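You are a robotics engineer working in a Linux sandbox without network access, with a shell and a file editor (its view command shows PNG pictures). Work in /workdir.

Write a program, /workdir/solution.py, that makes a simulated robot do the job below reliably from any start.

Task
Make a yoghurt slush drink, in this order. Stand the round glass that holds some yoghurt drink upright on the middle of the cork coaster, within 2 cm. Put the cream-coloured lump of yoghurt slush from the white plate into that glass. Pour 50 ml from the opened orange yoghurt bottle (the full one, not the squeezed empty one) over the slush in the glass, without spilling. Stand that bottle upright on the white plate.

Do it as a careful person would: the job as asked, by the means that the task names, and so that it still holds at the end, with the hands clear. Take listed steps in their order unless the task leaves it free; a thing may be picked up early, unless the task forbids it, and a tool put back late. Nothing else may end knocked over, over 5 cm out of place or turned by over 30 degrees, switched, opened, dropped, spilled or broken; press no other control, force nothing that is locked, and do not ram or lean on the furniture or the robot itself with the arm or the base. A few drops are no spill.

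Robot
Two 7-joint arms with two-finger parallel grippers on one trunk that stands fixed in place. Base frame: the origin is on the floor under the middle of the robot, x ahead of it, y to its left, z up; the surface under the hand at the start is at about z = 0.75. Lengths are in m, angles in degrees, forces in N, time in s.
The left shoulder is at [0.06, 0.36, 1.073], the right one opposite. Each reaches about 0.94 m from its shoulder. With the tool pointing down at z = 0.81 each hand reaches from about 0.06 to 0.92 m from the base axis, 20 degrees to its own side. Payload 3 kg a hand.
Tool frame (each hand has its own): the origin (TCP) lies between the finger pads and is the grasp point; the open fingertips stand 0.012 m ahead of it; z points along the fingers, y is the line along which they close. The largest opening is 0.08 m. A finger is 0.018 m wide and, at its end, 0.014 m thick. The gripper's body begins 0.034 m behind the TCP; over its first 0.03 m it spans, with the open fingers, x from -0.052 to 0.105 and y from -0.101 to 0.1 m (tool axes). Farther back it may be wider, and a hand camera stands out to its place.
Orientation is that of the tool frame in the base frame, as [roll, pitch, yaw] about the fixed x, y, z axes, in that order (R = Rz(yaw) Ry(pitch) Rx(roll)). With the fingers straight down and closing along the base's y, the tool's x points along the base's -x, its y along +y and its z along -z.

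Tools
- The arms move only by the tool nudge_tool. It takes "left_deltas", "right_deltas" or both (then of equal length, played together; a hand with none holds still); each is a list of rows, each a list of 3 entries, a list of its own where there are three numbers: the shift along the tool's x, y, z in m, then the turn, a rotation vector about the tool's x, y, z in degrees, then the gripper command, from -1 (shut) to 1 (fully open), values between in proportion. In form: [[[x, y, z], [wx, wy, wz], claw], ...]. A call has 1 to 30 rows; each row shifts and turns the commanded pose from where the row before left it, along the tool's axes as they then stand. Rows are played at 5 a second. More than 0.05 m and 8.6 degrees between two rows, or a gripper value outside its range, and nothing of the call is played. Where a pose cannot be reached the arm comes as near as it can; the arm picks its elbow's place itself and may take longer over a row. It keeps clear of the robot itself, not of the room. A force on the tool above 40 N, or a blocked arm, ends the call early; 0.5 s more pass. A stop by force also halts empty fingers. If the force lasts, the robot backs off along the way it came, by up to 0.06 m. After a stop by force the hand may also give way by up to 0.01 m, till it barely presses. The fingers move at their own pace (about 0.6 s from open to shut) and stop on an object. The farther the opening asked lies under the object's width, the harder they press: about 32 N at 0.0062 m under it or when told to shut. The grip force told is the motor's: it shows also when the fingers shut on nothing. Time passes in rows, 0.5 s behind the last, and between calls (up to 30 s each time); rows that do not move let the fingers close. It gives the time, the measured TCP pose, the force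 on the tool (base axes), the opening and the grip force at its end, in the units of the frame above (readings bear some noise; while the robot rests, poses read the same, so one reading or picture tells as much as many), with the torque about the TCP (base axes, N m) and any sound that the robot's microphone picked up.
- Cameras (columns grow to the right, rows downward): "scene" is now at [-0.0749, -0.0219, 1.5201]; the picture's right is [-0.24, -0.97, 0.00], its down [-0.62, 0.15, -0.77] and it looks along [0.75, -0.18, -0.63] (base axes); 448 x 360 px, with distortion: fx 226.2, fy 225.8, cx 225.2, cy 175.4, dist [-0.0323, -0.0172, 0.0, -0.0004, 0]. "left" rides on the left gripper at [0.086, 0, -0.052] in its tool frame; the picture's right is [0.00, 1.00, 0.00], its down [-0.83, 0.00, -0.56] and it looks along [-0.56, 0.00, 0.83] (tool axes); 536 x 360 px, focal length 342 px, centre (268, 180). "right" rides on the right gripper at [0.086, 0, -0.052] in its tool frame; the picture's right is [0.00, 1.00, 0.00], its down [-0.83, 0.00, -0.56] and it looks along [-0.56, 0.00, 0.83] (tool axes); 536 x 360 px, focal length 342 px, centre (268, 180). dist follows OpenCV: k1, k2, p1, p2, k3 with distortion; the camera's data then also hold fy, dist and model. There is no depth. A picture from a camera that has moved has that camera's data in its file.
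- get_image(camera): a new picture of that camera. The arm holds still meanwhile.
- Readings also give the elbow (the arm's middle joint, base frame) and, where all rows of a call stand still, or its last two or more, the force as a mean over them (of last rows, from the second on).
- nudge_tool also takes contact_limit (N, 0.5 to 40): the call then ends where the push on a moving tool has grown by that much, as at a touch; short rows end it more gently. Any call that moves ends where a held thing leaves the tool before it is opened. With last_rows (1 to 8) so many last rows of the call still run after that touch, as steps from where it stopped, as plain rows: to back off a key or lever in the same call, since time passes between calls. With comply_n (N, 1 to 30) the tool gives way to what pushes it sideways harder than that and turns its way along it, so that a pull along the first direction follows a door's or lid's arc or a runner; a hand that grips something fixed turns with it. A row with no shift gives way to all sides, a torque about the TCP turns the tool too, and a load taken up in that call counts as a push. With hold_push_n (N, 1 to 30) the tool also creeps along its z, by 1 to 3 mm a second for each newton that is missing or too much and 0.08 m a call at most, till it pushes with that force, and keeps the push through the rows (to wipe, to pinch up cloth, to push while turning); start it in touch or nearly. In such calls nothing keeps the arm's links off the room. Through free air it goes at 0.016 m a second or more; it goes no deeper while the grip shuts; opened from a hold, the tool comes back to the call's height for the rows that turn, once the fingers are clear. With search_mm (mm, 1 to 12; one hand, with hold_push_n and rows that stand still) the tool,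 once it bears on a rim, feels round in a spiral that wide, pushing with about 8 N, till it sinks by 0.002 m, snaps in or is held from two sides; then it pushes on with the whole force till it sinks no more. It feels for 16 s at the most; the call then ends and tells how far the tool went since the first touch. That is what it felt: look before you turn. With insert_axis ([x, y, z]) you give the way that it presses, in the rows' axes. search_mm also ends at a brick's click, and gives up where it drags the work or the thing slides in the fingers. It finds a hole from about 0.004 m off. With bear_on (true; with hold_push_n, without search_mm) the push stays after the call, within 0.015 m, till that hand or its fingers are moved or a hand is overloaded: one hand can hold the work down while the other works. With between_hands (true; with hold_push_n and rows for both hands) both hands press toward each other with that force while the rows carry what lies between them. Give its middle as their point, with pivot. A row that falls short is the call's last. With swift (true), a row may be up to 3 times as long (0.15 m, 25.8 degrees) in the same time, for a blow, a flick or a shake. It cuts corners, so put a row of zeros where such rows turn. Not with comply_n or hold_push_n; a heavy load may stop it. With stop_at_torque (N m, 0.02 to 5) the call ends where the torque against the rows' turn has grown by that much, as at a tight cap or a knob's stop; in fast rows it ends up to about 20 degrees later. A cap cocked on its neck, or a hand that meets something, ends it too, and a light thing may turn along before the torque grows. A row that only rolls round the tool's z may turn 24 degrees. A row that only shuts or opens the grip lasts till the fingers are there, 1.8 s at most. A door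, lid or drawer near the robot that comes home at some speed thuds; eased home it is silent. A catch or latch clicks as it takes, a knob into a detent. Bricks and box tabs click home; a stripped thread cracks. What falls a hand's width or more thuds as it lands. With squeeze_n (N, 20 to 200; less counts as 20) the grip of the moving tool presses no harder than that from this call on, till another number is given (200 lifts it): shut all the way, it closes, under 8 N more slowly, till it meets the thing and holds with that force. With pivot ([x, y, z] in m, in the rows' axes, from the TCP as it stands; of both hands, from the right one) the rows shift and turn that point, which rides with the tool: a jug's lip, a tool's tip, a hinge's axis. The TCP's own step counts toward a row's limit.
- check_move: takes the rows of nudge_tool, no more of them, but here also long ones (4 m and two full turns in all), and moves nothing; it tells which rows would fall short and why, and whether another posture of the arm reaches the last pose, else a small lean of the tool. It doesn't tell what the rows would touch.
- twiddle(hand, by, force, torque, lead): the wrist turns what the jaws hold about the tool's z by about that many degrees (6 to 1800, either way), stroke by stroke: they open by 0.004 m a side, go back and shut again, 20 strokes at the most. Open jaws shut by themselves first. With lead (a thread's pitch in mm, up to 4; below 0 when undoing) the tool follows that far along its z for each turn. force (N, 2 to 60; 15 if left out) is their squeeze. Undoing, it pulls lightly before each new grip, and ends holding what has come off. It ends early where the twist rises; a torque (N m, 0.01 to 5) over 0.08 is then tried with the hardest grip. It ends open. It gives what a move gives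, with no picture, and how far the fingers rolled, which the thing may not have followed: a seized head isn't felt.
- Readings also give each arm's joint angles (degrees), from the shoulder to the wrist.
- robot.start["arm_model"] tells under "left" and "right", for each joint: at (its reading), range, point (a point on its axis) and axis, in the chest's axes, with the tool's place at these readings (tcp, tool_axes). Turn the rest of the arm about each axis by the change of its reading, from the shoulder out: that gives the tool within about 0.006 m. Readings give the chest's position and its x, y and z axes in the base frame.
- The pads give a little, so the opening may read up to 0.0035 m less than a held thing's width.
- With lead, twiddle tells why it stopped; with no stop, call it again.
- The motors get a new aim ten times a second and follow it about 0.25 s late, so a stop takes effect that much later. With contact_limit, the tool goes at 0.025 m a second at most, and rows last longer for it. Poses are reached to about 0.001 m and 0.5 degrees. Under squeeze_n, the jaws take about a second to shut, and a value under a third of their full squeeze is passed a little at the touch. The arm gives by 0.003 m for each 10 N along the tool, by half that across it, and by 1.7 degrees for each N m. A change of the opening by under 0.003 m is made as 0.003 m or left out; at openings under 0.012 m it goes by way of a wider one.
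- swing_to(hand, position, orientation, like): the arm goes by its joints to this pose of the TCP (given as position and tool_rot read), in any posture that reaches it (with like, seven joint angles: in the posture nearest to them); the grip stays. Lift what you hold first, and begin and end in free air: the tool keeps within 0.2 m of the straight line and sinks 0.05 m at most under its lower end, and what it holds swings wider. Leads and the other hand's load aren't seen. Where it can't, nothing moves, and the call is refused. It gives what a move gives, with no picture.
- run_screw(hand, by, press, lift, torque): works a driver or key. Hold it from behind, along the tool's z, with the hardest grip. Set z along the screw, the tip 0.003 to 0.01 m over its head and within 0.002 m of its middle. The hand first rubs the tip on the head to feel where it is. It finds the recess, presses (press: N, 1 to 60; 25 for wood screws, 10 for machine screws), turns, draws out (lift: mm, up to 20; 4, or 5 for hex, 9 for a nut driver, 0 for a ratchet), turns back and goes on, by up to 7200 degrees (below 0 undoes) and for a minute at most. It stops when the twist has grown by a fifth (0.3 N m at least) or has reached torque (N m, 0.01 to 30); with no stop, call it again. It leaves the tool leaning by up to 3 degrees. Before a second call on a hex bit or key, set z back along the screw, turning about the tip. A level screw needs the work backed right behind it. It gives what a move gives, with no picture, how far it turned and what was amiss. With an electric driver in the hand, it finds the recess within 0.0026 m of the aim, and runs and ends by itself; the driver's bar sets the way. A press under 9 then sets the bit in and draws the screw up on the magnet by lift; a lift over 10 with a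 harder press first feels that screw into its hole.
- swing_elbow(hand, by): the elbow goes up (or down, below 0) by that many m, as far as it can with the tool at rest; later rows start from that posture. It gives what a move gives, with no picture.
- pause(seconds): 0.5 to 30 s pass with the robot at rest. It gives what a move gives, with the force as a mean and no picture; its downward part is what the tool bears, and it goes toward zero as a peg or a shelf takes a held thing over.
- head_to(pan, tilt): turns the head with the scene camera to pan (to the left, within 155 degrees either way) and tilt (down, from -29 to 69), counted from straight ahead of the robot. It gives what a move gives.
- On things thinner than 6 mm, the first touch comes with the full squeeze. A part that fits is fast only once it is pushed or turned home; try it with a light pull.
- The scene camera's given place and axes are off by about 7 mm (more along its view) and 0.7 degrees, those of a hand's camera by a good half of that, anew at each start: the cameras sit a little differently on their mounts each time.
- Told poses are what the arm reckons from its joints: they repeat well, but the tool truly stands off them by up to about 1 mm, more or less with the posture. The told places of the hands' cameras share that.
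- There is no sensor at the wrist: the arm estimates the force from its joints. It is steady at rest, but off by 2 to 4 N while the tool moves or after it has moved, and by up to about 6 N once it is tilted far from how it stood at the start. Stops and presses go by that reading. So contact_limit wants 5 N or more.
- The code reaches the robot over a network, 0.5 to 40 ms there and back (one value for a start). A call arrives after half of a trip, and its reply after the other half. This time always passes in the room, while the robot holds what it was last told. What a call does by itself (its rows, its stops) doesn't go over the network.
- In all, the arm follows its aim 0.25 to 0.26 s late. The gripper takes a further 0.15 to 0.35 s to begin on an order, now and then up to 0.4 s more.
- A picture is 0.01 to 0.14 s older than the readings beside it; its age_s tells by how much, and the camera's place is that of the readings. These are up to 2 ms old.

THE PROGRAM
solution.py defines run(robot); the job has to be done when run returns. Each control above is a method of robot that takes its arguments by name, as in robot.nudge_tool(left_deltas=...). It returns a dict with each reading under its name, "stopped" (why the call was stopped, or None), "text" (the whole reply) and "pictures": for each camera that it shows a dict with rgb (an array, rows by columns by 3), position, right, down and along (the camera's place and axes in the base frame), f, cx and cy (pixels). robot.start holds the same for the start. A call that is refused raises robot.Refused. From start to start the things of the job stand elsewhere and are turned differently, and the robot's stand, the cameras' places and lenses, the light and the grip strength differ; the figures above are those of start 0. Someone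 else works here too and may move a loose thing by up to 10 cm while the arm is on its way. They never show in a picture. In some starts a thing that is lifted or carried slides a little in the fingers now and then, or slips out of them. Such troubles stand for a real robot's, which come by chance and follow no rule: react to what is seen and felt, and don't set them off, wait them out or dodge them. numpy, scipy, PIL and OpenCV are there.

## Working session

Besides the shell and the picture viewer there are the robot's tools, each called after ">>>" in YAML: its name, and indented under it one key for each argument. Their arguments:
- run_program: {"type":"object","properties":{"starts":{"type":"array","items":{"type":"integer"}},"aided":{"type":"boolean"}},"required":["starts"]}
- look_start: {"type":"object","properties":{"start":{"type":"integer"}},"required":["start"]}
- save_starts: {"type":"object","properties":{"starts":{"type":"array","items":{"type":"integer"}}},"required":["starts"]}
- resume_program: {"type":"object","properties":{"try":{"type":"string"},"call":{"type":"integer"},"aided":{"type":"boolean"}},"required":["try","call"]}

Start 0 reads:
time_s: 0.0
left_position: [0.5921, 0.1111, 1.1111]
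left_tool_rot: [180.0, -0.1, -180.0]
left_ft_force: [0.0, 0.0, 0.0]
left_ft_torque: [0.0, 0.0, 0.0]
left_grip_width: 0.0802
left_grasp_force: 0.1
left_joint angles: [20.5, 5.4, 4.7, 105.8, -0.5, 68.9, 25.4]
left_elbow: [0.1622, 0.3152, 1.3801]
right_position: [0.564, -0.3293, 1.084]
right_tool_rot: [-180.0, 0.0, 180.0]
right_ft_force: [0.0, 0.0, 0.0]
right_ft_torque: [0.0, 0.0, 0.0]
right_grip_width: 0.0802
right_grasp_force: 0.1
right_joint angles: [-0.1, -7.8, 3.5, 125.6, 0.5, 62.2, 3.1]
right_elbow: [0.099, -0.3548, 1.3968]
chest position: [0.0, 0.0001, 1.0731]
chest axes: [[1.0, 0.0, 0.0], [0.0, 1.0, 0.0], [0.0, 0.0, 1.0]]
head pan, tilt: [-13.8, 39.3]
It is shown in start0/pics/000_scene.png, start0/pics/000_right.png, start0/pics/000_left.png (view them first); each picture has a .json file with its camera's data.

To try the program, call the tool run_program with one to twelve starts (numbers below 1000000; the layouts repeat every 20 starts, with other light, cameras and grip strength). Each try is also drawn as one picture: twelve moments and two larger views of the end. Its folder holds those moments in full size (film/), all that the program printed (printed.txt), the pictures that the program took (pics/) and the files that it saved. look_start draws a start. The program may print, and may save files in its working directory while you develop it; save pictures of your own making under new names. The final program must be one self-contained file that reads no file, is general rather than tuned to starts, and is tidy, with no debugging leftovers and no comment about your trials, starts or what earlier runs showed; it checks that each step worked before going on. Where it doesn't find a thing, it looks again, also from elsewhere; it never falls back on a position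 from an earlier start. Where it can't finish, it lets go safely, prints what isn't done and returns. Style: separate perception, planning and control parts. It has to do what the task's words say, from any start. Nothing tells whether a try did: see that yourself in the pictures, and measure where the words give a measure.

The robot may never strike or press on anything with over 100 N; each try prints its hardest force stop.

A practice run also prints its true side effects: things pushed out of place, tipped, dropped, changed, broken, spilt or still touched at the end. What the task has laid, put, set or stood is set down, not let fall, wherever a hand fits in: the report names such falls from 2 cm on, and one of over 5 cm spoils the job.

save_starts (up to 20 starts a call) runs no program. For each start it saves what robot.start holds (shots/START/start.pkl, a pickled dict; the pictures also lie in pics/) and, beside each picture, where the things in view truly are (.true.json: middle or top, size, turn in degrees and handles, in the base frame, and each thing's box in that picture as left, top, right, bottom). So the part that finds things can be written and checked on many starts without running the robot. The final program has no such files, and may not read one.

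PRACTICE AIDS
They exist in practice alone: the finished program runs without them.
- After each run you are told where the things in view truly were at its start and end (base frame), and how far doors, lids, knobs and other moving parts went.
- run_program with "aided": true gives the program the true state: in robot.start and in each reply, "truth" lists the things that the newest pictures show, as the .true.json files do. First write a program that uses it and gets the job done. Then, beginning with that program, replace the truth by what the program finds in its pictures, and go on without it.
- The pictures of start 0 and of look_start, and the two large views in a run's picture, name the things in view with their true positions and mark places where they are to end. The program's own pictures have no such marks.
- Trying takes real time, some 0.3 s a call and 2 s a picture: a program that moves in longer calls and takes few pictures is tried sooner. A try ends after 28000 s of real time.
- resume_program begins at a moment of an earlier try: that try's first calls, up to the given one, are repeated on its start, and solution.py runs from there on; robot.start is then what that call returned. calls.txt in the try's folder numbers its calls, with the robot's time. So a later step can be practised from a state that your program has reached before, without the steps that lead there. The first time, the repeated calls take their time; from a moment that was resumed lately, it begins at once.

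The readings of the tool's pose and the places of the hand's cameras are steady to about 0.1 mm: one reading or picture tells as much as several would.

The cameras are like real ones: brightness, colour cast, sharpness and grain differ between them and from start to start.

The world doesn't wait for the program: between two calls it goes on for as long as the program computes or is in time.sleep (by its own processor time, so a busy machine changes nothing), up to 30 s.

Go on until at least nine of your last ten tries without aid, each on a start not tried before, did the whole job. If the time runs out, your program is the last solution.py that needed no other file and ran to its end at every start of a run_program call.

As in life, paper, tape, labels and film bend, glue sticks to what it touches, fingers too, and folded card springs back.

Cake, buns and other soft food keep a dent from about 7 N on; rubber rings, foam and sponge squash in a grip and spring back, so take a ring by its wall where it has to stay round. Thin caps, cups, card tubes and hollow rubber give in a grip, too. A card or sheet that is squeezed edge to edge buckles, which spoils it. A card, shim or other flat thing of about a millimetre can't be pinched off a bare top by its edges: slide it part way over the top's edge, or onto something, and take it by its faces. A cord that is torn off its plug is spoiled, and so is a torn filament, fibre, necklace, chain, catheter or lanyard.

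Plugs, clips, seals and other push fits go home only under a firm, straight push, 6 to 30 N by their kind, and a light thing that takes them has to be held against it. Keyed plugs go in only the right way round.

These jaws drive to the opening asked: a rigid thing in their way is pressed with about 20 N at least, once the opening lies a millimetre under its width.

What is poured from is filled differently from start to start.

```bash
cd /workdir; ls -laR . | head -50; cat start0/pics/*.json; nproc; free -g; python3 -c "import cv2, scipy, numpy; print(cv2.__version__, scipy.__version__, numpy.__version__)"; python3 --version
```

```text
.:
total 16
drwxr-xr-x  4 agent agent 4096 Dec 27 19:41 .
drwxr-xr-x 22 root  root  4096 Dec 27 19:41 ..
drwxr-xr-x  2 agent agent 4096 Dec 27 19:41 pics
drwxr-xr-x  3 agent agent 4096 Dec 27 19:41 start0

./pics:
total 8
drwxr-xr-x 2 agent agent 4096 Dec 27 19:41 .
drwxr-xr-x 4 agent agent 4096 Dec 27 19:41 ..

./start0:
total 12
drwxr-xr-x 3 agent agent 4096 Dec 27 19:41 .
drwxr-xr-x 4 agent agent 4096 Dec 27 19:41 ..
drwxr-xr-x 2 agent agent 4096 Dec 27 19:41 pics

./start0/pics:
total 792
drwxr-xr-x 2 agent agent   4096 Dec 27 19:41 .
drwxr-xr-x 3 agent agent   4096 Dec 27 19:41 ..
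-rw-r--r-- 1 agent agent    191 Jan  1  1970 000_left.json
-rw-r--r-- 1 agent agent 303540 Jan  1  1970 000_left.png
-rw-r--r-- 1 agent agent    194 Jan  1  1970 000_right.json
-rw-r--r-- 1 agent agent 252267 Jan  1  1970 000_right.png
-rw-r--r-- 1 agent agent    276 Jan  1  1970 000_scene.json
-rw-r--r-- 1 agent agent 227018 Jan  1  1970 000_scene.png
{"position": [0.5053, 0.1115, 1.163], "right": [0.0002, 1.0, 0.0025], "down": [0.828, -0.0015, 0.5607], "along": [0.5607, 0.002, -0.828], "f": 342.5, "cx": 268.0, "cy": 180.0, "age_s": 0.105}{"position": [0.4781, -0.329, 1.1363], "right": [0.0002, 1.0, 0.002], "down": [0.8276, -0.0012, 0.5613], "along": [0.5613, 0.0016, -0.8276], "f": 342.5, "cx": 268.0, "cy": 180.0, "age_s": 0.099}{"position": [-0.0749, -0.0219, 1.5201], "right": [-0.2392, -0.971, 0.0], "down": [-0.6152, 0.1515, -0.7736], "along": [0.7512, -0.185, -0.6336], "f": 226.2, "cx": 225.2, "cy": 175.4, "fy": 225.8, "dist": [-0.0323, -0.0172, 0.0, -0.0004, 0], "model": "radial", "age_s": 0.112}2
               total        used        free      shared  buff/cache   available
Mem:               3           0           3           0           0           3
Swap:              0           0           0
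4.12.0 1.16.1 2.3.5
Python 3.13.15
```

View /workdir/start0/pics/000_scene.png

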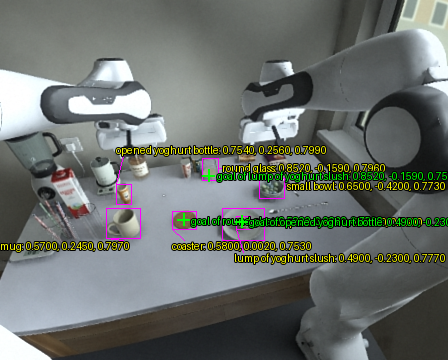

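View /workdir/start0/pics/000_right.png

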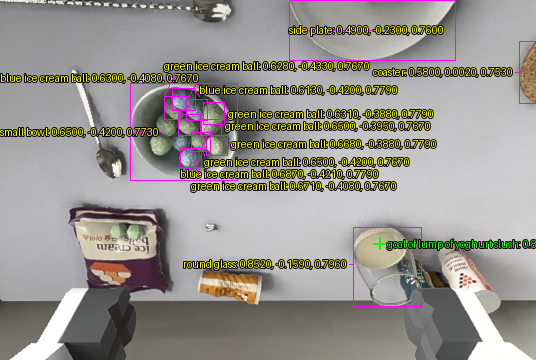

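View /workdir/start0/pics/000_left.png

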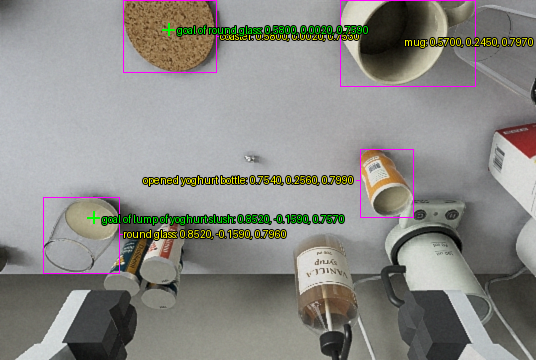

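>>> save_starts:
  starts: [0,1,2,3,4,5,6,7,8,9,10,11,12,13,14,15,16,17,18,19]

```text
shots/0: start.pkl, pics/000_scene.true.json, pics/000_right.true.json, pics/000_left.true.json
shots/1: start.pkl, pics/000_scene.true.json, pics/000_right.true.json, pics/000_left.true.json
shots/2: start.pkl, pics/000_scene.true.json, pics/000_right.true.json, pics/000_left.true.json
shots/3: start.pkl, pics/000_scene.true.json, pics/000_right.true.json, pics/000_left.true.json
shots/4: start.pkl, pics/000_scene.true.json, pics/000_right.true.json, pics/000_left.true.json
shots/5: start.pkl, pics/000_scene.true.json, pics/000_right.true.json, pics/000_left.true.json
shots/6: start.pkl, pics/000_scene.true.json, pics/000_right.true.json, pics/000_left.true.json
shots/7: start.pkl, pics/000_scene.true.json, pics/000_right.true.json, pics/000_left.true.json
shots/8: start.pkl, pics/000_scene.true.json, pics/000_right.true.json, pics/000_left.true.json
shots/9: start.pkl, pics/000_scene.true.json, pics/000_right.true.json, pics/000_left.true.json
shots/10: start.pkl, pics/000_scene.true.json, pics/000_right.true.json, pics/000_left.true.json
shots/11: start.pkl, pics/000_scene.true.json, pics/000_right.true.json, pics/000_left.true.json
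shots/12: start.pkl, pics/000_scene.true.json, pics/000_right.true.json, pics/000_left.true.json
shots/13: start.pkl, pics/000_scene.true.json, pics/000_right.true.json, pics/000_left.true.json
shots/14: start.pkl, pics/000_scene.true.json, pics/000_right.true.json, pics/000_left.true.json
shots/15: start.pkl, pics/000_scene.true.json, pics/000_right.true.json, pics/000_left.true.json
shots/16: start.pkl, pics/000_scene.true.json, pics/000_right.true.json, pics/000_left.true.json
shots/17: start.pkl, pics/000_scene.true.json, pics/000_right.true.json, pics/000_left.true.json
shots/18: start.pkl, pics/000_scene.true.json, pics/000_right.true.json, pics/000_left.true.json
shots/19: start.pkl, pics/000_scene.true.json, pics/000_right.true.json, pics/000_left.true.json
```

```bash
cd /workdir; ls -R shots/0; cat shots/0/pics/000_scene.true.json; echo; cat shots/0/pics/000_left.true.json; echo; python3 -c "
import pickle
s=pickle.load(open('shots/0/start.pkl','rb'))
for k,v in s.items():
    if k=='pictures':
        for c,p in v.items(): print(c,{a:(b if a!='rgb' else b.shape) for a,b in p.items()})
    else: print(k,':',v)
"
```

```text
shots/0:
pics
start.pkl

shots/0/pics:
000_left.json
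000_left.png
000_left.true.json
000_right.json
000_right.png
000_right.true.json
000_scene.json
000_scene.png
000_scene.true.json
{"time_s": 0.0, "things": [{"name": "round glass", "centre": [0.852, -0.159, 0.796], "size": [0.081, 0.08, 0.092], "yaw": -90.0, "tilt": 0, "foot_top_z": [0.75, 0.842], "box": [202, 158, 218, 180]}, {"name": "coaster", "centre": [0.58, 0.002, 0.753], "size": [0.1, 0.1, 0.006], "yaw": 48.0, "tilt": 0, "foot_top_z": [0.75, 0.756], "box": [172, 211, 196, 229]}, {"name": "lump of yoghurt slush", "centre": [0.49, -0.23, 0.777], "size": [0.059, 0.058, 0.042], "yaw": -90.0, "tilt": 0, "foot_top_z": [0.756, 0.798], "box": [236, 216, 250, 229]}, {"name": "opened yoghurt bottle", "centre": [0.754, 0.256, 0.799], "size": [0.046, 0.046, 0.097], "yaw": -10.0, "tilt": 0, "foot_top_z": [0.75, 0.847], "box": [116, 184, 131, 204]}, {"name": "side plate", "centre": [0.49, -0.23, 0.76], "size": [0.17, 0.167, 0.02], "yaw": -90.0, "tilt": 0, "foot_top_z": [0.75, 0.77], "box": [222, 208, 264, 240]}, {"name": "green ice cream ball", "centre": [0.631, -0.388, 0.779], "size": [0.024, 0.024, 0.024], "yaw": -50.0, "tilt": 1, "foot_top_z": [0.767, 0.791]}, {"name": "blue ice cream ball", "centre": [0.613, -0.42, 0.779], "size": [0.024, 0.024, 0.024], "yaw": -10.0, "tilt": 1, "foot_top_z": [0.767, 0.791]}, {"name": "green ice cream ball", "centre": [0.668, -0.388, 0.779], "size": [0.024, 0.024, 0.024], "yaw": -90.0, "tilt": 1, "foot_top_z": [0.767, 0.791]}, {"name": "blue ice cream ball", "centre": [0.63, -0.408, 0.767], "size": [0.024, 0.024, 0.024], "yaw": 110.0, "tilt": 0, "foot_top_z": [0.755, 0.779]}, {"name": "green ice cream ball", "centre": [0.65, -0.395, 0.767], "size": [0.024, 0.024, 0.024], "yaw": 70.0, "tilt": 0, "foot_top_z": [0.755, 0.779]}, {"name": "small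 bowl", "centre": [0.65, -0.42, 0.773], "size": [0.116, 0.116, 0.047], "yaw": -90.0, "tilt": 0, "foot_top_z": [0.75, 0.797], "box": [259, 178, 284, 198]}, {"name": "green ice cream ball", "centre": [0.628, -0.433, 0.767], "size": [0.024, 0.024, 0.024], "yaw": 150.0, "tilt": 1, "foot_top_z": [0.755, 0.779]}, {"name": "green ice cream ball", "centre": [0.65, -0.42, 0.767], "size": [0.024, 0.024, 0.024], "yaw": -90.0, "tilt": 0, "foot_top_z": [0.755, 0.779]}, {"name": "blue ice cream ball", "centre": [0.687, -0.421, 0.779], "size": [0.024, 0.024, 0.024], "yaw": -130.0, "tilt": 1, "foot_top_z": [0.767, 0.791]}, {"name": "mug", "centre": [0.57, 0.245, 0.797], "size": [0.116, 0.078, 0.095], "yaw": 110.0, "tilt": 0, "foot_top_z": [0.75, 0.845], "handles": [[0.552, 0.295, 0.805]], "box": [106, 208, 140, 238]}, {"name": "green ice cream ball", "centre": [0.671, -0.408, 0.767], "size": [0.024, 0.024, 0.024], "yaw": 30.0, "tilt": 1, "foot_top_z": [0.755, 0.779]}]}
{"time_s": 0.0, "things": [{"name": "round glass", "centre": [0.852, -0.159, 0.796], "size": [0.081, 0.08, 0.092], "yaw": -90.0, "tilt": 0, "foot_top_z": [0.75, 0.842], "box": [43, 197, 119, 273]}, {"name": "coaster", "centre": [0.58, 0.002, 0.753], "size": [0.1, 0.1, 0.006], "yaw": 48.0, "tilt": 0, "foot_top_z": [0.75, 0.756], "box": [123, 0, 216, 72]}, {"name": "lump of yoghurt slush", "centre": [0.49, -0.23, 0.777], "size": [0.059, 0.058, 0.042], "yaw": -90.0, "tilt": 0, "foot_top_z": [0.756, 0.798]}, {"name": "opened yoghurt bottle", "centre": [0.754, 0.256, 0.799], "size": [0.046, 0.046, 0.097], "yaw": -10.0, "tilt": 0, "foot_top_z": [0.75, 0.847], "box": [360, 149, 413, 217]}, {"name": "side plate", "centre": [0.49, -0.23, 0.76], "size": [0.17, 0.167, 0.02], "yaw": -90.0, "tilt": 0, "foot_top_z": [0.75, 0.77]}, {"name":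 "green ice cream ball", "centre": [0.631, -0.388, 0.779], "size": [0.024, 0.024, 0.024], "yaw": -50.0, "tilt": 1, "foot_top_z": [0.767, 0.791]}, {"name": "blue ice cream ball", "centre": [0.613, -0.42, 0.779], "size": [0.024, 0.024, 0.024], "yaw": -10.0, "tilt": 1, "foot_top_z": [0.767, 0.791]}, {"name": "green ice cream ball", "centre": [0.668, -0.388, 0.779], "size": [0.024, 0.024, 0.024], "yaw": -90.0, "tilt": 1, "foot_top_z": [0.767, 0.791]}, {"name": "blue ice cream ball", "centre": [0.63, -0.408, 0.767], "size": [0.024, 0.024, 0.024], "yaw": 110.0, "tilt": 0, "foot_top_z": [0.755, 0.779]}, {"name": "green ice cream ball", "centre": [0.65, -0.395, 0.767], "size": [0.024, 0.024, 0.024], "yaw": 70.0, "tilt": 0, "foot_top_z": [0.755, 0.779]}, {"name": "small bowl", "centre": [0.65, -0.42, 0.773], "size": [0.116, 0.116, 0.047], "yaw": -90.0, "tilt": 0, "foot_top_z": [0.75, 0.797]}, {"name": "green ice cream ball", "centre": [0.628, -0.433, 0.767], "size": [0.024, 0.024, 0.024], "yaw": 150.0, "tilt": 1, "foot_top_z": [0.755, 0.779]}, {"name": "green ice cream ball", "centre": [0.65, -0.42, 0.767], "size": [0.024, 0.024, 0.024], "yaw": -90.0, "tilt": 0, "foot_top_z": [0.755, 0.779]}, {"name": "blue ice cream ball", "centre": [0.687, -0.421, 0.779], "size": [0.024, 0.024, 0.024], "yaw": -130.0, "tilt": 1, "foot_top_z": [0.767, 0.791]}, {"name": "mug", "centre": [0.57, 0.245, 0.797], "size": [0.116, 0.078, 0.095], "yaw": 110.0, "tilt": 0, "foot_top_z": [0.75, 0.845], "handles": [[0.552, 0.295, 0.805]], "box": [340, 0, 475, 86]}, {"name": "green ice cream ball", "centre": [0.671, -0.408, 0.767], "size": [0.024, 0.024, 0.024], "yaw": 30.0, "tilt": 1, "foot_top_z": [0.755, 0.779]}]}
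stopped : None
text : time_s: 0.0
left_position: [0.5921, 0.1111, 1.1111]
left_tool_rot: [180.0, -0.1, -180.0]
left_ft_force: [0.0, 0.0, 0.0]
left_ft_torque: [0.0, 0.0, 0.0]
left_grip_width: 0.0802
left_grasp_force: 0.1
left_joint angles: [20.5, 5.4, 4.7, 105.8, -0.5, 68.9, 25.4]
left_elbow: [0.1622, 0.3152, 1.3801]
right_position: [0.564, -0.3293, 1.084]
right_tool_rot: [-180.0, 0.0, 180.0]
right_ft_force: [0.0, 0.0, 0.0]
right_ft_torque: [0.0, 0.0, 0.0]
right_grip_width: 0.0802
right_grasp_force: 0.1
right_joint angles: [-0.1, -7.8, 3.5, 125.6, 0.5, 62.2, 3.1]
right_elbow: [0.099, -0.3548, 1.3968]
chest position: [0.0, 0.0001, 1.0731]
chest axes: [[1.0, 0.0, 0.0], [0.0, 1.0, 0.0], [0.0, 0.0, 1.0]]
head pan, tilt: [-13.8, 39.3]
time_s : 0.0
left_position : [0.5921, 0.1111, 1.1111]
left_tool_rot : [180.0, -0.1, -180.0]
left_ft_force : [0.0, 0.0, 0.0]
left_ft_torque : [0.0, 0.0, 0.0]
left_grip_width : 0.0802
left_grasp_force : 0.1
left_joint angles : [20.5, 5.4, 4.7, 105.8, -0.5, 68.9, 25.4]
left_elbow : [0.1622, 0.3152, 1.3801]
right_position : [0.564, -0.3293, 1.084]
right_tool_rot : [-180.0, 0.0, 180.0]
right_ft_force : [0.0, 0.0, 0.0]
right_ft_torque : [0.0, 0.0, 0.0]
right_grip_width : 0.0802
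right_grasp_force : 0.1
right_joint angles : [-0.1, -7.8, 3.5, 125.6, 0.5, 62.2, 3.1]
right_elbow : [0.099, -0.3548, 1.3968]
chest position : [0.0, 0.0001, 1.0731]
chest axes : [[1.0, 0.0, 0.0], [0.0, 1.0, 0.0], [0.0, 0.0, 1.0]]
head pan, tilt : [-13.8, 39.3]
scene {'position': array([-0.0749, -0.0219,  1.5201]), 'right': array([-0.2392, -0.971 ,  0.    ]), 'down': array([-0.6152,  0.1515, -0.7736]), 'along': array([ 0.7512, -0.185 , -0.6336]), 'f': 226.2, 'cx': 225.2, 'cy': 175.4, 'fy': 225.8, 'dist': array([-0.0323, -0.0172,  0.    , -0.0004,  0.    ]), 'model': 'radial', 'age_s': 0.112, 'rgb': (360, 448, 3)}
right {'position': array([ 0.4781, -0.329 ,  1.1363]), 'right': array([2.e-04, 1.e+00, 2.e-03]), 'down': array([ 0.8276, -0.0012,  0.5613]), 'along': array([ 0.5613,  0.0016, -0.8276]), 'f': 342.5, 'cx': 268.0, 'cy': 180.0, 'age_s': 0.099, 'rgb': (360, 536, 3)}
left {'position': array([0.5053, 0.1115, 1.163 ]), 'right': array([2.0e-04, 1.0e+00, 2.5e-03]), 'down': array([ 0.828 , -0.0015,  0.5607]), 'along': array([ 0.5607,  0.002 , -0.828 ]), 'f': 342.5, 'cx': 268.0, 'cy': 180.0, 'age_s': 0.105, 'rgb': (360, 536, 3)}
arm_model : {'left': {'at': [20.54, 5.38, 4.72, 105.77, -0.5, 68.94, 25.41], 'range': [[-164.0, 164.0], [-99.0, 99.0], [-164.0, 164.0], [6.0, 174.0], [-164.0, 164.0], [-33.0, 179.0], [-209.0, 119.0]], 'point': [[0.06, 0.36, 0.0], [0.06, 0.36, 0.0], [0.0877, 0.3496, 0.3146], [0.162, 0.3145, 0.3069], [0.5127, 0.1487, 0.2454], [0.5127, 0.1487, 0.2454], [0.5921, 0.111, 0.1383]], 'axis': [[0.0, 0.0, -1.0], [0.3509, 0.9364, 0.0], [-0.0878, 0.0329, -0.9956], [0.4264, 0.9045, -0.0077], [-0.8425, 0.4003, 0.3605], [0.4293, 0.9032, 0.0004], [0.001, -0.0008, 1.0]], 'slides': [False, False, False, False, False, False, False], 'tcp': [0.592, 0.1111, 0.0383], 'tool_axes':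 [[-1.0, 0.0002, 0.001], [0.0002, 1.0, 0.0008], [-0.001, 0.0008, -1.0]]}, 'right': {'at': [-0.14, -7.82, 3.51, 125.61, 0.54, 62.2, 3.08], 'range': [[-164.0, 164.0], [-99.0, 99.0], [-164.0, 164.0], [6.0, 174.0], [-164.0, 164.0], [-33.0, 179.0], [-209.0, 119.0]], 'point': [[0.06, -0.36, 0.0], [0.06, -0.36, 0.0], [0.017, -0.3599, 0.3131], [0.0986, -0.355, 0.3243], [0.4761, -0.3339, 0.2181], [0.4761, -0.3339, 0.2181], [0.564, -0.3292, 0.1111]], 'axis': [[0.0, 0.0, 1.0], [0.0025, 1.0, 0.0], [-0.1361, 0.0003, 0.9907], [-0.0582, 0.9983, -0.0083], [0.8833, 0.0476, -0.4665], [-0.0538, 0.9986, 0.0], [-0.0002, 0.0, -1.0]], 'slides': [False, False, False, False, False, False, False], 'tcp': [0.564, -0.3292, 0.0111], 'tool_axes': [[-1.0, -0.0001, 0.0002], [-0.0001, 1.0, 0.0], [-0.0002, 0.0, -1.0]]}}
```

```bash
cd /workdir; cat > tools_summary.py <<'E'
import json,pickle,sys,glob
for s in range(20):
    T={}
    for c in ['scene','left','right']:
        for t in json.load(open(f'shots/{s}/pics/000_{c}.true.json'))['things']:
            T[t['name']]=t
    st=pickle.load(open(f'shots/{s}/start.pkl','rb'))
    print(s,'L',st['left_position'],'R',st['right_position'],st['head pan, tilt'], st['pictures']['scene']['position'], st['pictures']['scene']['f'], st['pictures']['left']['f'],st['pictures']['scene']['rgb'].shape,st['pictures']['left']['rgb'].shape)
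    for n,t in T.items():
        if 'ball' in n: continue
        print('    ',n,t['centre'],t['size'],t['yaw'],t['foot_top_z'])
E
python3 tools_summary.py
python3 -c "
from PIL import Image
for k in range(0,20,4):
    W=Image.new('RGB',(448+536*2,360*4))
    for i in range(4):
        s=k+i
        W.paste(Image.open(f'shots/{s}/pics/000_scene.png'),(0,360*i))
        W.paste(Image.open(f'shots/{s}/pics/000_right.png'),(448,360*i))
        W.paste(Image.open(f'shots/{s}/pics/000_left.png'),(448+536,360*i))
    W.save(f'pics/m{k}.png')
"
```

```text
0 L [0.5921, 0.1111, 1.1111] R [0.564, -0.3293, 1.084] [-13.8, 39.3] [-0.0749 -0.0219  1.5201] 226.2 342.5 (360, 448, 3) (360, 536, 3)
     round glass [0.852, -0.159, 0.796] [0.081, 0.08, 0.092] -90.0 [0.75, 0.842]
     coaster [0.58, 0.002, 0.753] [0.1, 0.1, 0.006] 48.0 [0.75, 0.756]
     lump of yoghurt slush [0.49, -0.23, 0.777] [0.059, 0.058, 0.042] -90.0 [0.756, 0.798]
     opened yoghurt bottle [0.754, 0.256, 0.799] [0.046, 0.046, 0.097] -10.0 [0.75, 0.847]
     side plate [0.49, -0.23, 0.76] [0.17, 0.167, 0.02] -90.0 [0.75, 0.77]
     small bowl [0.65, -0.42, 0.773] [0.116, 0.116, 0.047] -90.0 [0.75, 0.797]
     mug [0.57, 0.245, 0.797] [0.116, 0.078, 0.095] 110.0 [0.75, 0.845]
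1 L [0.6771, 0.142, 1.0999] R [0.5491, -0.3453, 1.1632] [-7.6, 41.8] [-0.0746 -0.012   1.5158] 248.1 342.5 (360, 448, 3) (360, 536, 3)
     round glass [0.852, -0.109, 0.796] [0.081, 0.08, 0.092] -90.0 [0.75, 0.842]
     coaster [0.35, 0.136, 0.753] [0.1, 0.1, 0.006] -92.0 [0.75, 0.756]
     lump of yoghurt slush [0.49, -0.18, 0.777] [0.059, 0.058, 0.042] -90.0 [0.756, 0.798]
     opened yoghurt bottle [0.784, 0.063, 0.799] [0.046, 0.046, 0.097] -109.0 [0.75, 0.847]
     side plate [0.49, -0.18, 0.76] [0.17, 0.167, 0.02] -90.0 [0.75, 0.77]Traceback (most recent call last):
  File "/workdir/tools_summary.py", line 11, in <module>
    print('    ',n,t['centre'],t['size'],t['yaw'],t['foot_top_z'])
                               ~^^^^^^^^
KeyError: 'size'
```

View /workdir/pics/m0.png

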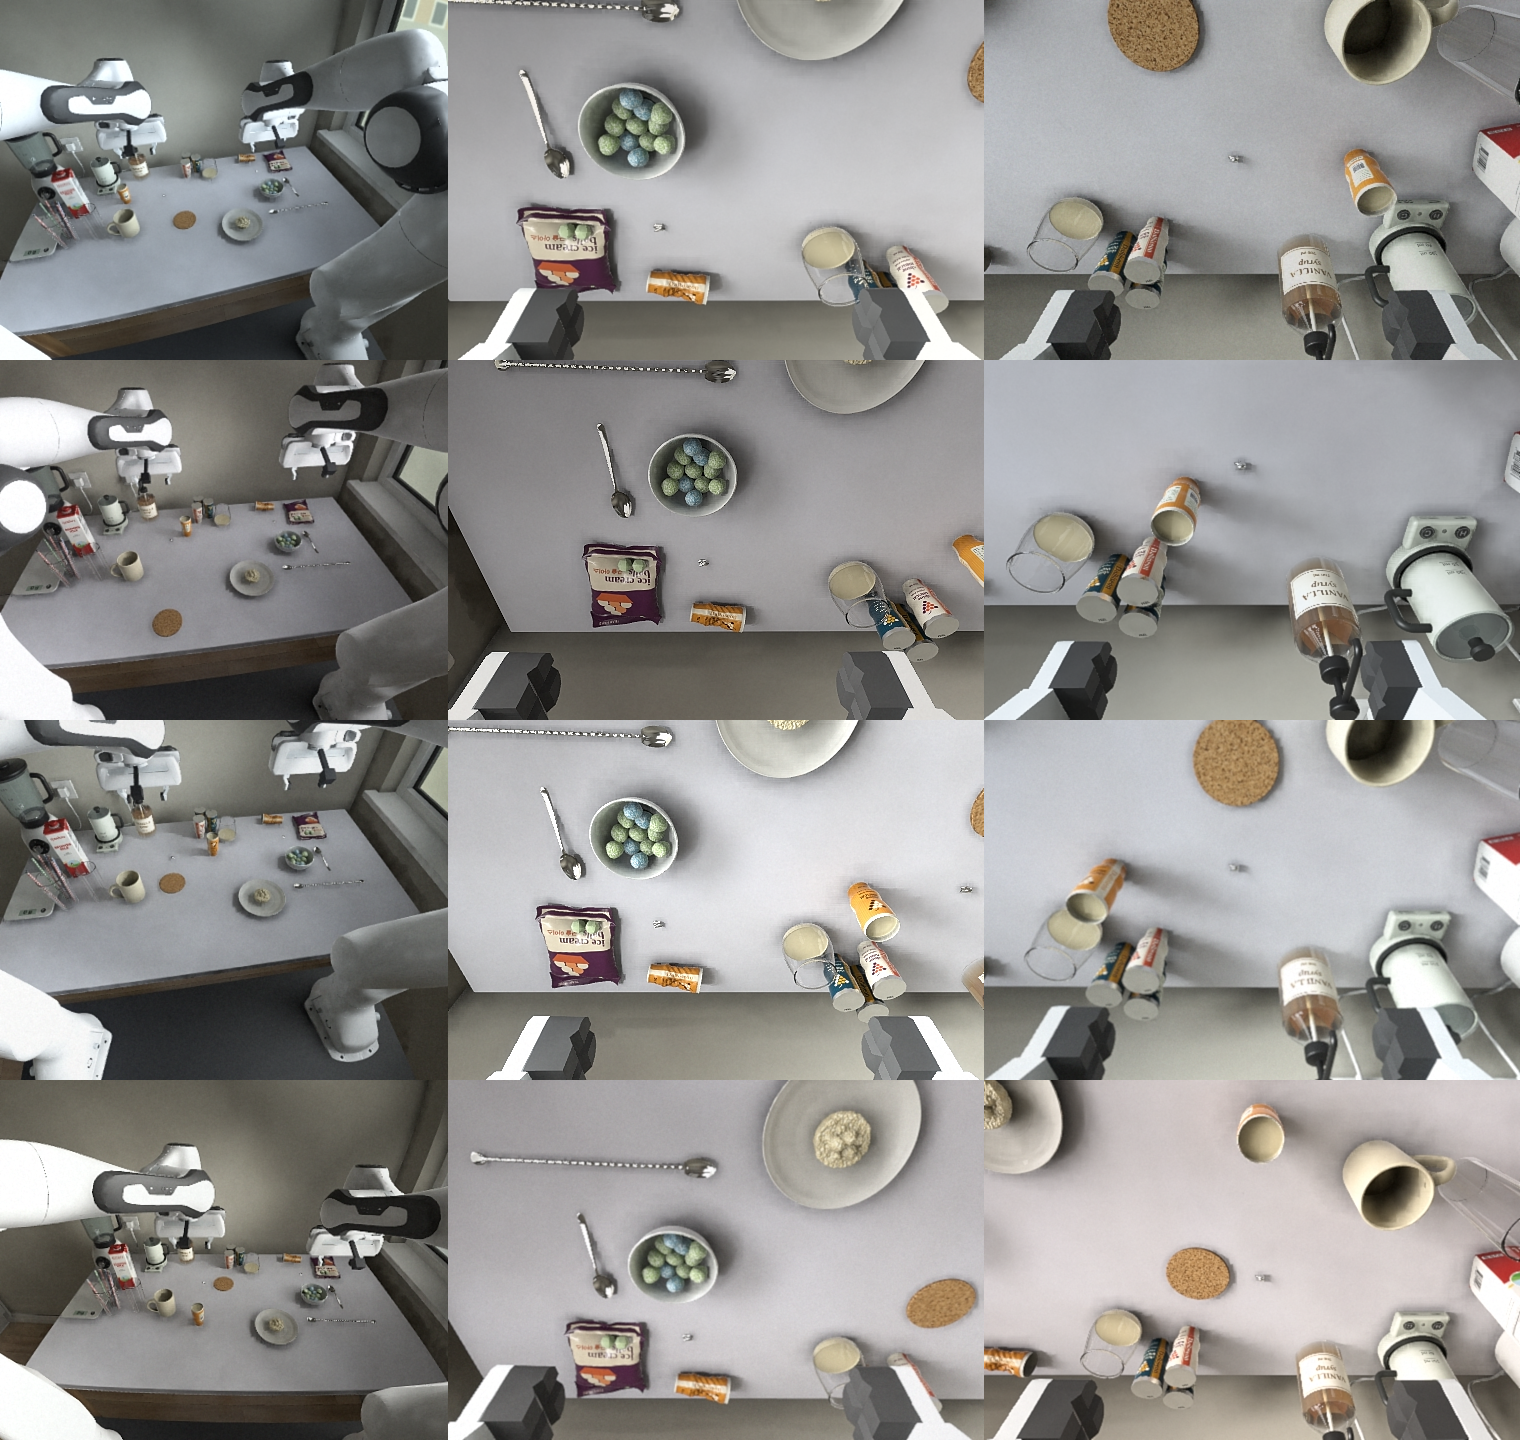

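```bash
cd /workdir; cat > tools_summary.py <<'E'
import json,pickle,sys,glob
for s in range(20):
    T={}
    for c in ['scene','left','right']:
        for t in json.load(open(f'shots/{s}/pics/000_{c}.true.json'))['things']:
            T[t['name']]=t
    st=pickle.load(open(f'shots/{s}/start.pkl','rb'))
    print(s,'L',st['left_position'],'R',st['right_position'],st['head pan, tilt'], st['pictures']['scene']['position'], st['pictures']['scene']['f'], st['pictures']['left']['f'])
    print('    ',' | '.join(f"{n[:12]} {t.get('centre',t.get('top'))}" for n,t in T.items() if 'ball' not in n))
    if s==1: print([t for n,t in T.items() if 'size' not in t])
E
python3 tools_summary.py
```

```text
0 L [0.5921, 0.1111, 1.1111] R [0.564, -0.3293, 1.084] [-13.8, 39.3] [-0.0749 -0.0219  1.5201] 226.2 342.5
     round glass [0.852, -0.159, 0.796] | coaster [0.58, 0.002, 0.753] | lump of yogh [0.49, -0.23, 0.777] | opened yoghu [0.754, 0.256, 0.799] | side plate [0.49, -0.23, 0.76] | small bowl [0.65, -0.42, 0.773] | mug [0.57, 0.245, 0.797]
1 L [0.6771, 0.142, 1.0999] R [0.5491, -0.3453, 1.1632] [-7.6, 41.8] [-0.0746 -0.012   1.5158] 248.1 342.5
     round glass [0.852, -0.109, 0.796] | coaster [0.35, 0.136, 0.753] | lump of yogh [0.49, -0.18, 0.777] | opened yoghu [0.784, 0.063, 0.799] | side plate [0.49, -0.18, 0.76] | syrup pump [0.918, 0.245, 0.959] | foil lid of  [0.879, 0.01, 0.846] | crumpled foi [0.751, 0.132, 0.753] | mug [0.57, 0.295, 0.797] | lid [0.735, 0.5, 0.981] | white yoghur [0.876, 0.009, 0.799] | vanilla syru [0.935, 0.245, 0.838] | foil lid of  [0.939, -0.001, 0.846] | foil lid of  [0.909, -0.048, 0.846]
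[{'name': 'syrup pump', 'centre': [0.918, 0.245, 0.959], 'handles': [[0.935, 0.245, 0.971]], 'moves': 'slides', 'axis': [0.0, 0.0, -1.0], 'now': -0.0, 'shut_open': [0.0, 0.013]}, {'name': 'foil lid of the white yoghurt bottle', 'centre': [0.879, 0.01, 0.846], 'corners': [[0.915, 0.015, 0.837], [0.877, 0.033, 0.842], [0.852, 0.01, 0.842], [0.875, -0.015, 0.841]], 'top_z': 0.848, 'box': [475, 253, 511, 279]}, {'name': 'foil lid of the frosted yoghurt bottle', 'centre': [0.939, -0.001, 0.846], 'corners': [[0.973, 0.014, 0.838], [0.922, 0.019, 0.843], [0.915, -0.015, 0.842], [0.949, -0.022, 0.842]], 'top_z': 0.848, 'box': [457, 279, 490, 302]}, {'name': 'foil lid of the dark blue yoghurt bottle', 'centre': [0.909, -0.048, 0.846], 'corners': [[0.943, -0.034, 0.838], [0.893, -0.027, 0.842], [0.885, -0.061, 0.842], [0.918, -0.069, 0.842]], 'top_z': 0.848, 'box': [434, 267, 468, 291]}]
2 L [0.5616, 0.1065, 1.1182] R [0.4966, -0.3077, 1.1631] [-9.0, 52.8] [-0.0857 -0.0124  1.5   ] 253.0 342.5
     round glass [0.802, -0.159, 0.796] | coaster [0.565, 0.09, 0.753] | lump of yogh [0.44, -0.23, 0.777] | opened yoghu [0.706, -0.084, 0.799] | side plate [0.44, -0.23, 0.76] | mug [0.52, 0.245, 0.797] | syrup pump [0.868, 0.195, 0.959] | lid [0.685, 0.45, 0.981] | crumpled foi [0.701, 0.082, 0.753] | tall glass [0.54, 0.35, 0.825] | foil lid of  [0.829, -0.04, 0.846] | paper straw [0.522, 0.431, 0.858]
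3 L [0.5068, 0.1207, 1.1445] R [0.4703, -0.3199, 1.1058] [2.0, 36.7] [-0.0704  0.0033  1.5245] 227.1 342.5
     round glass [0.852, -0.109, 0.796] | coaster [0.746, 0.036, 0.753] | lump of yogh [0.49, -0.18, 0.777] | opened yoghu [0.514, 0.131, 0.799] | side plate [0.49, -0.18, 0.76] | bar spoon [0.525, -0.46, 0.754] | small bowl [0.65, -0.37, 0.773]
4 L [0.5372, 0.2097, 1.1455] R [0.6243, -0.2294, 1.1226] [-5.3, 42.6] [-0.0752 -0.0082  1.515 ] 241.4 342.5
     round glass [0.802, -0.009, 0.796] | coaster [0.649, -0.069, 0.753] | lump of yogh [0.44, -0.08, 0.777] | opened yoghu [0.617, 0.128, 0.799] | side plate [0.44, -0.08, 0.76] | small bowl [0.6, -0.27, 0.773]
5 L [0.6028, 0.1743, 1.1017] R [0.5326, -0.2935, 1.12] [-4.7, 46.5] [-0.0786 -0.007   1.5089] 232.6 342.5
     round glass [0.802, -0.059, 0.796] | coaster [0.658, -0.002, 0.753] | lump of yogh [0.44, -0.13, 0.777] | opened yoghu [0.703, 0.109, 0.799] | side plate [0.44, -0.13, 0.76] | syrup pump [0.868, 0.295, 0.959] | small bowl [0.6, -0.32, 0.773] | mug [0.52, 0.345, 0.797]
6 L [0.5433, 0.1919, 1.1607] R [0.4952, -0.2516, 1.1104] [-5.7, 46.1] [-0.0784 -0.0086  1.5096] 263.2 342.5
     round glass [0.802, -0.109, 0.796] | coaster [0.368, 0.17, 0.753] | lump of yogh [0.44, -0.18, 0.777] | opened yoghu [0.779, 0.166, 0.799] | side plate [0.44, -0.18, 0.76] | small bowl [0.6, -0.37, 0.773] | mug [0.52, 0.295, 0.797]
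7 L [0.5979, 0.2095, 1.1789] R [0.5413, -0.2417, 1.1185] [15.8, 52.3] [-0.0873  0.0218  1.5005] 234.6 342.5
     round glass [0.802, -0.009, 0.796] | coaster [0.556, 0.094, 0.753] | lump of yogh [0.44, -0.08, 0.777] | opened yoghu [0.744, 0.119, 0.799] | side plate [0.44, -0.08, 0.76] | small bowl [0.6, -0.27, 0.773]
8 L [0.6305, 0.1697, 1.1398] R [0.5633, -0.3667, 1.079] [-10.7, 48.1] [-0.0814 -0.0157  1.5066] 245.8 342.5
     round glass [0.802, -0.109, 0.796] | coaster [0.624, -0.106, 0.753] | lump of yogh [0.44, -0.18, 0.777] | opened yoghu [0.69, 0.279, 0.799] | side plate [0.44, -0.18, 0.76] | syrup pump [0.868, 0.245, 0.959] | small bowl [0.6, -0.37, 0.773]
9 L [0.5625, 0.2793, 1.0724] R [0.5159, -0.2154, 1.1784] [4.4, 49.4] [-0.0814  0.0065  1.5047] 259.9 342.5
     round glass [0.802, -0.059, 0.796] | coaster [0.473, 0.099, 0.753] | lump of yogh [0.44, -0.13, 0.777] | opened yoghu [0.661, 0.357, 0.799] | side plate [0.44, -0.13, 0.76] | mug [0.52, 0.345, 0.797] | lid [0.685, 0.55, 0.981] | tall glass [0.54, 0.45, 0.825] | syrup pump [0.868, 0.295, 0.959] | paper straw [0.542, 0.582, 0.858] | crumpled foi [0.701, 0.182, 0.753] | milk carton [0.685, 0.55, 0.866]
10 L [0.4056, 0.0628, 1.0973] R [0.5656, -0.3208, 1.1411] [-2.7, 45.8] [-0.0777 -0.0041  1.5101] 232.8 342.5
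     round glass [0.802, -0.159, 0.796] | coaster [0.639, -0.094, 0.753] | lump of yogh [0.44, -0.23, 0.777] | opened yoghu [0.604, 0.065, 0.799] | side plate [0.44, -0.23, 0.76] | mug [0.52, 0.245, 0.797] | small bowl [0.6, -0.42, 0.773]
11 L [0.5643, 0.1798, 1.0856] R [0.4804, -0.1979, 1.1653] [4.2, 49.2] [-0.0811  0.006   1.5051] 233.2 342.5
     round glass [0.802, -0.109, 0.796] | coaster [0.366, 0.032, 0.753] | lump of yogh [0.44, -0.18, 0.777] | opened yoghu [0.677, 0.316, 0.799] | side plate [0.44, -0.18, 0.76] | mug [0.52, 0.295, 0.797] | syrup pump [0.868, 0.245, 0.959] | tall glass [0.54, 0.4, 0.825] | lid [0.685, 0.5, 0.981] | crumpled foi [0.701, 0.132, 0.753] | foil lid of  [0.829, 0.01, 0.846] | paper straw [0.542, 0.532, 0.858] | milk carton [0.685, 0.5, 0.866] | vanilla syru [0.885, 0.245, 0.838]
12 L [0.5878, 0.1896, 1.1718] R [0.5773, -0.3734, 1.1557] [5.8, 52.0] [-0.0843  0.0081  1.501 ] 249.3 342.5
     round glass [0.802, -0.109, 0.796] | coaster [0.4, 0.115, 0.753] | lump of yogh [0.44, -0.18, 0.777] | opened yoghu [0.623, 0.208, 0.799] | side plate [0.44, -0.18, 0.76] | syrup pump [0.868, 0.245, 0.959] | lid [0.685, 0.5, 0.981] | small bowl [0.6, -0.37, 0.773]
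13 L [0.6549, 0.2449, 1.1759] R [0.5766, -0.295, 1.1531] [0.0, 42.3] [-7.4600e-02 -1.0000e-04  1.5155e+00] 227.4 342.5
     round glass [0.802, -0.109, 0.796] | coaster [0.557, 0.023, 0.753] | lump of yogh [0.44, -0.18, 0.777] | opened yoghu [0.695, 0.401, 0.799] | side plate [0.44, -0.18, 0.76] | syrup pump [0.868, 0.245, 0.959] | lid [0.685, 0.5, 0.981] | frother lid [0.86, 0.41, 0.898] | small bowl [0.6, -0.37, 0.773]
14 L [0.4722, 0.201, 1.1817] R [0.5572, -0.2971, 1.1239] [-5.2, 39.8] [-0.073  -0.0082  1.5194] 225.2 342.5
     round glass [0.852, -0.059, 0.796] | coaster [0.413, 0.154, 0.753] | lump of yogh [0.49, -0.13, 0.777] | opened yoghu [0.743, 0.312, 0.799] | side plate [0.49, -0.13, 0.76] | small bowl [0.65, -0.32, 0.773]
15 L [0.6205, 0.1233, 1.1048] R [0.5072, -0.305, 1.1154] [-14.8, 50.5] [-0.085  -0.0209  1.5032] 258.5 342.5
     round glass [0.802, -0.109, 0.796] | coaster [0.67, -0.095, 0.753] | lump of yogh [0.44, -0.18, 0.777] | opened yoghu [0.623, 0.116, 0.799] | side plate [0.44, -0.18, 0.76] | syrup pump [0.868, 0.245, 0.959] | foil lid of  [0.829, 0.01, 0.846] | crumpled foi [0.701, 0.132, 0.753] | small bowl [0.6, -0.37, 0.773] | mug [0.52, 0.295, 0.797]
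16 L [0.6169, 0.1343, 1.1136] R [0.5445, -0.3113, 1.105] [-4.7, 49.7] [-0.0817 -0.0068  1.5043] 227.2 342.5
     round glass [0.802, -0.109, 0.796] | coaster [0.633, -0.148, 0.753] | lump of yogh [0.44, -0.18, 0.777] | opened yoghu [0.674, 0.394, 0.799] | side plate [0.44, -0.18, 0.76] | syrup pump [0.868, 0.245, 0.959] | small bowl [0.6, -0.37, 0.773]
17 L [0.6789, 0.1246, 1.0846] R [0.4213, -0.3272, 1.1475] [-7.8, 43.6] [-0.0765 -0.012   1.5134] 239.1 342.5
     round glass [0.852, -0.209, 0.796] | coaster [0.382, -0.084, 0.753] | lump of yogh [0.49, -0.28, 0.777] | opened yoghu [0.706, 0.15, 0.799] | side plate [0.49, -0.28, 0.76] | syrup pump [0.918, 0.145, 0.959] | lid [0.735, 0.4, 0.981] | mug [0.57, 0.195, 0.797] | tall glass [0.59, 0.3, 0.825] | crumpled foi [0.751, 0.032, 0.753] | frother lid [0.91, 0.31, 0.898] | paper straw [0.6, 0.407, 0.858] | milk carton [0.735, 0.4, 0.866] | vanilla syru [0.935, 0.145, 0.838]
18 L [0.5511, 0.2962, 1.1109] R [0.5606, -0.2079, 1.1814] [11.1, 49.5] [-0.0828  0.016   1.5045] 231.2 342.5
     round glass [0.802, -0.009, 0.796] | coaster [0.296, 0.117, 0.753] | lump of yogh [0.44, -0.08, 0.777] | opened yoghu [0.519, 0.135, 0.799] | side plate [0.44, -0.08, 0.76] | mug [0.52, 0.395, 0.797] | syrup pump [0.868, 0.345, 0.959] | lid [0.685, 0.6, 0.981] | tall glass [0.54, 0.5, 0.825] | crumpled foi [0.701, 0.232, 0.753] | paper straw [0.548, 0.621, 0.858] | milk carton [0.685, 0.6, 0.866]
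19 L [0.563, 0.2105, 1.1064] R [0.5518, -0.2505, 1.1376] [-7.8, 40.6] [-0.0741 -0.0123  1.5181] 228.6 342.5
     round glass [0.852, -0.059, 0.796] | coaster [0.489, 0.14, 0.753] | lump of yogh [0.49, -0.13, 0.777] | opened yoghu [0.833, 0.157, 0.799] | side plate [0.49, -0.13, 0.76] | mug [0.57, 0.345, 0.797] | tall glass [0.59, 0.45, 0.825] | small bowl [0.65, -0.32, 0.773]
```

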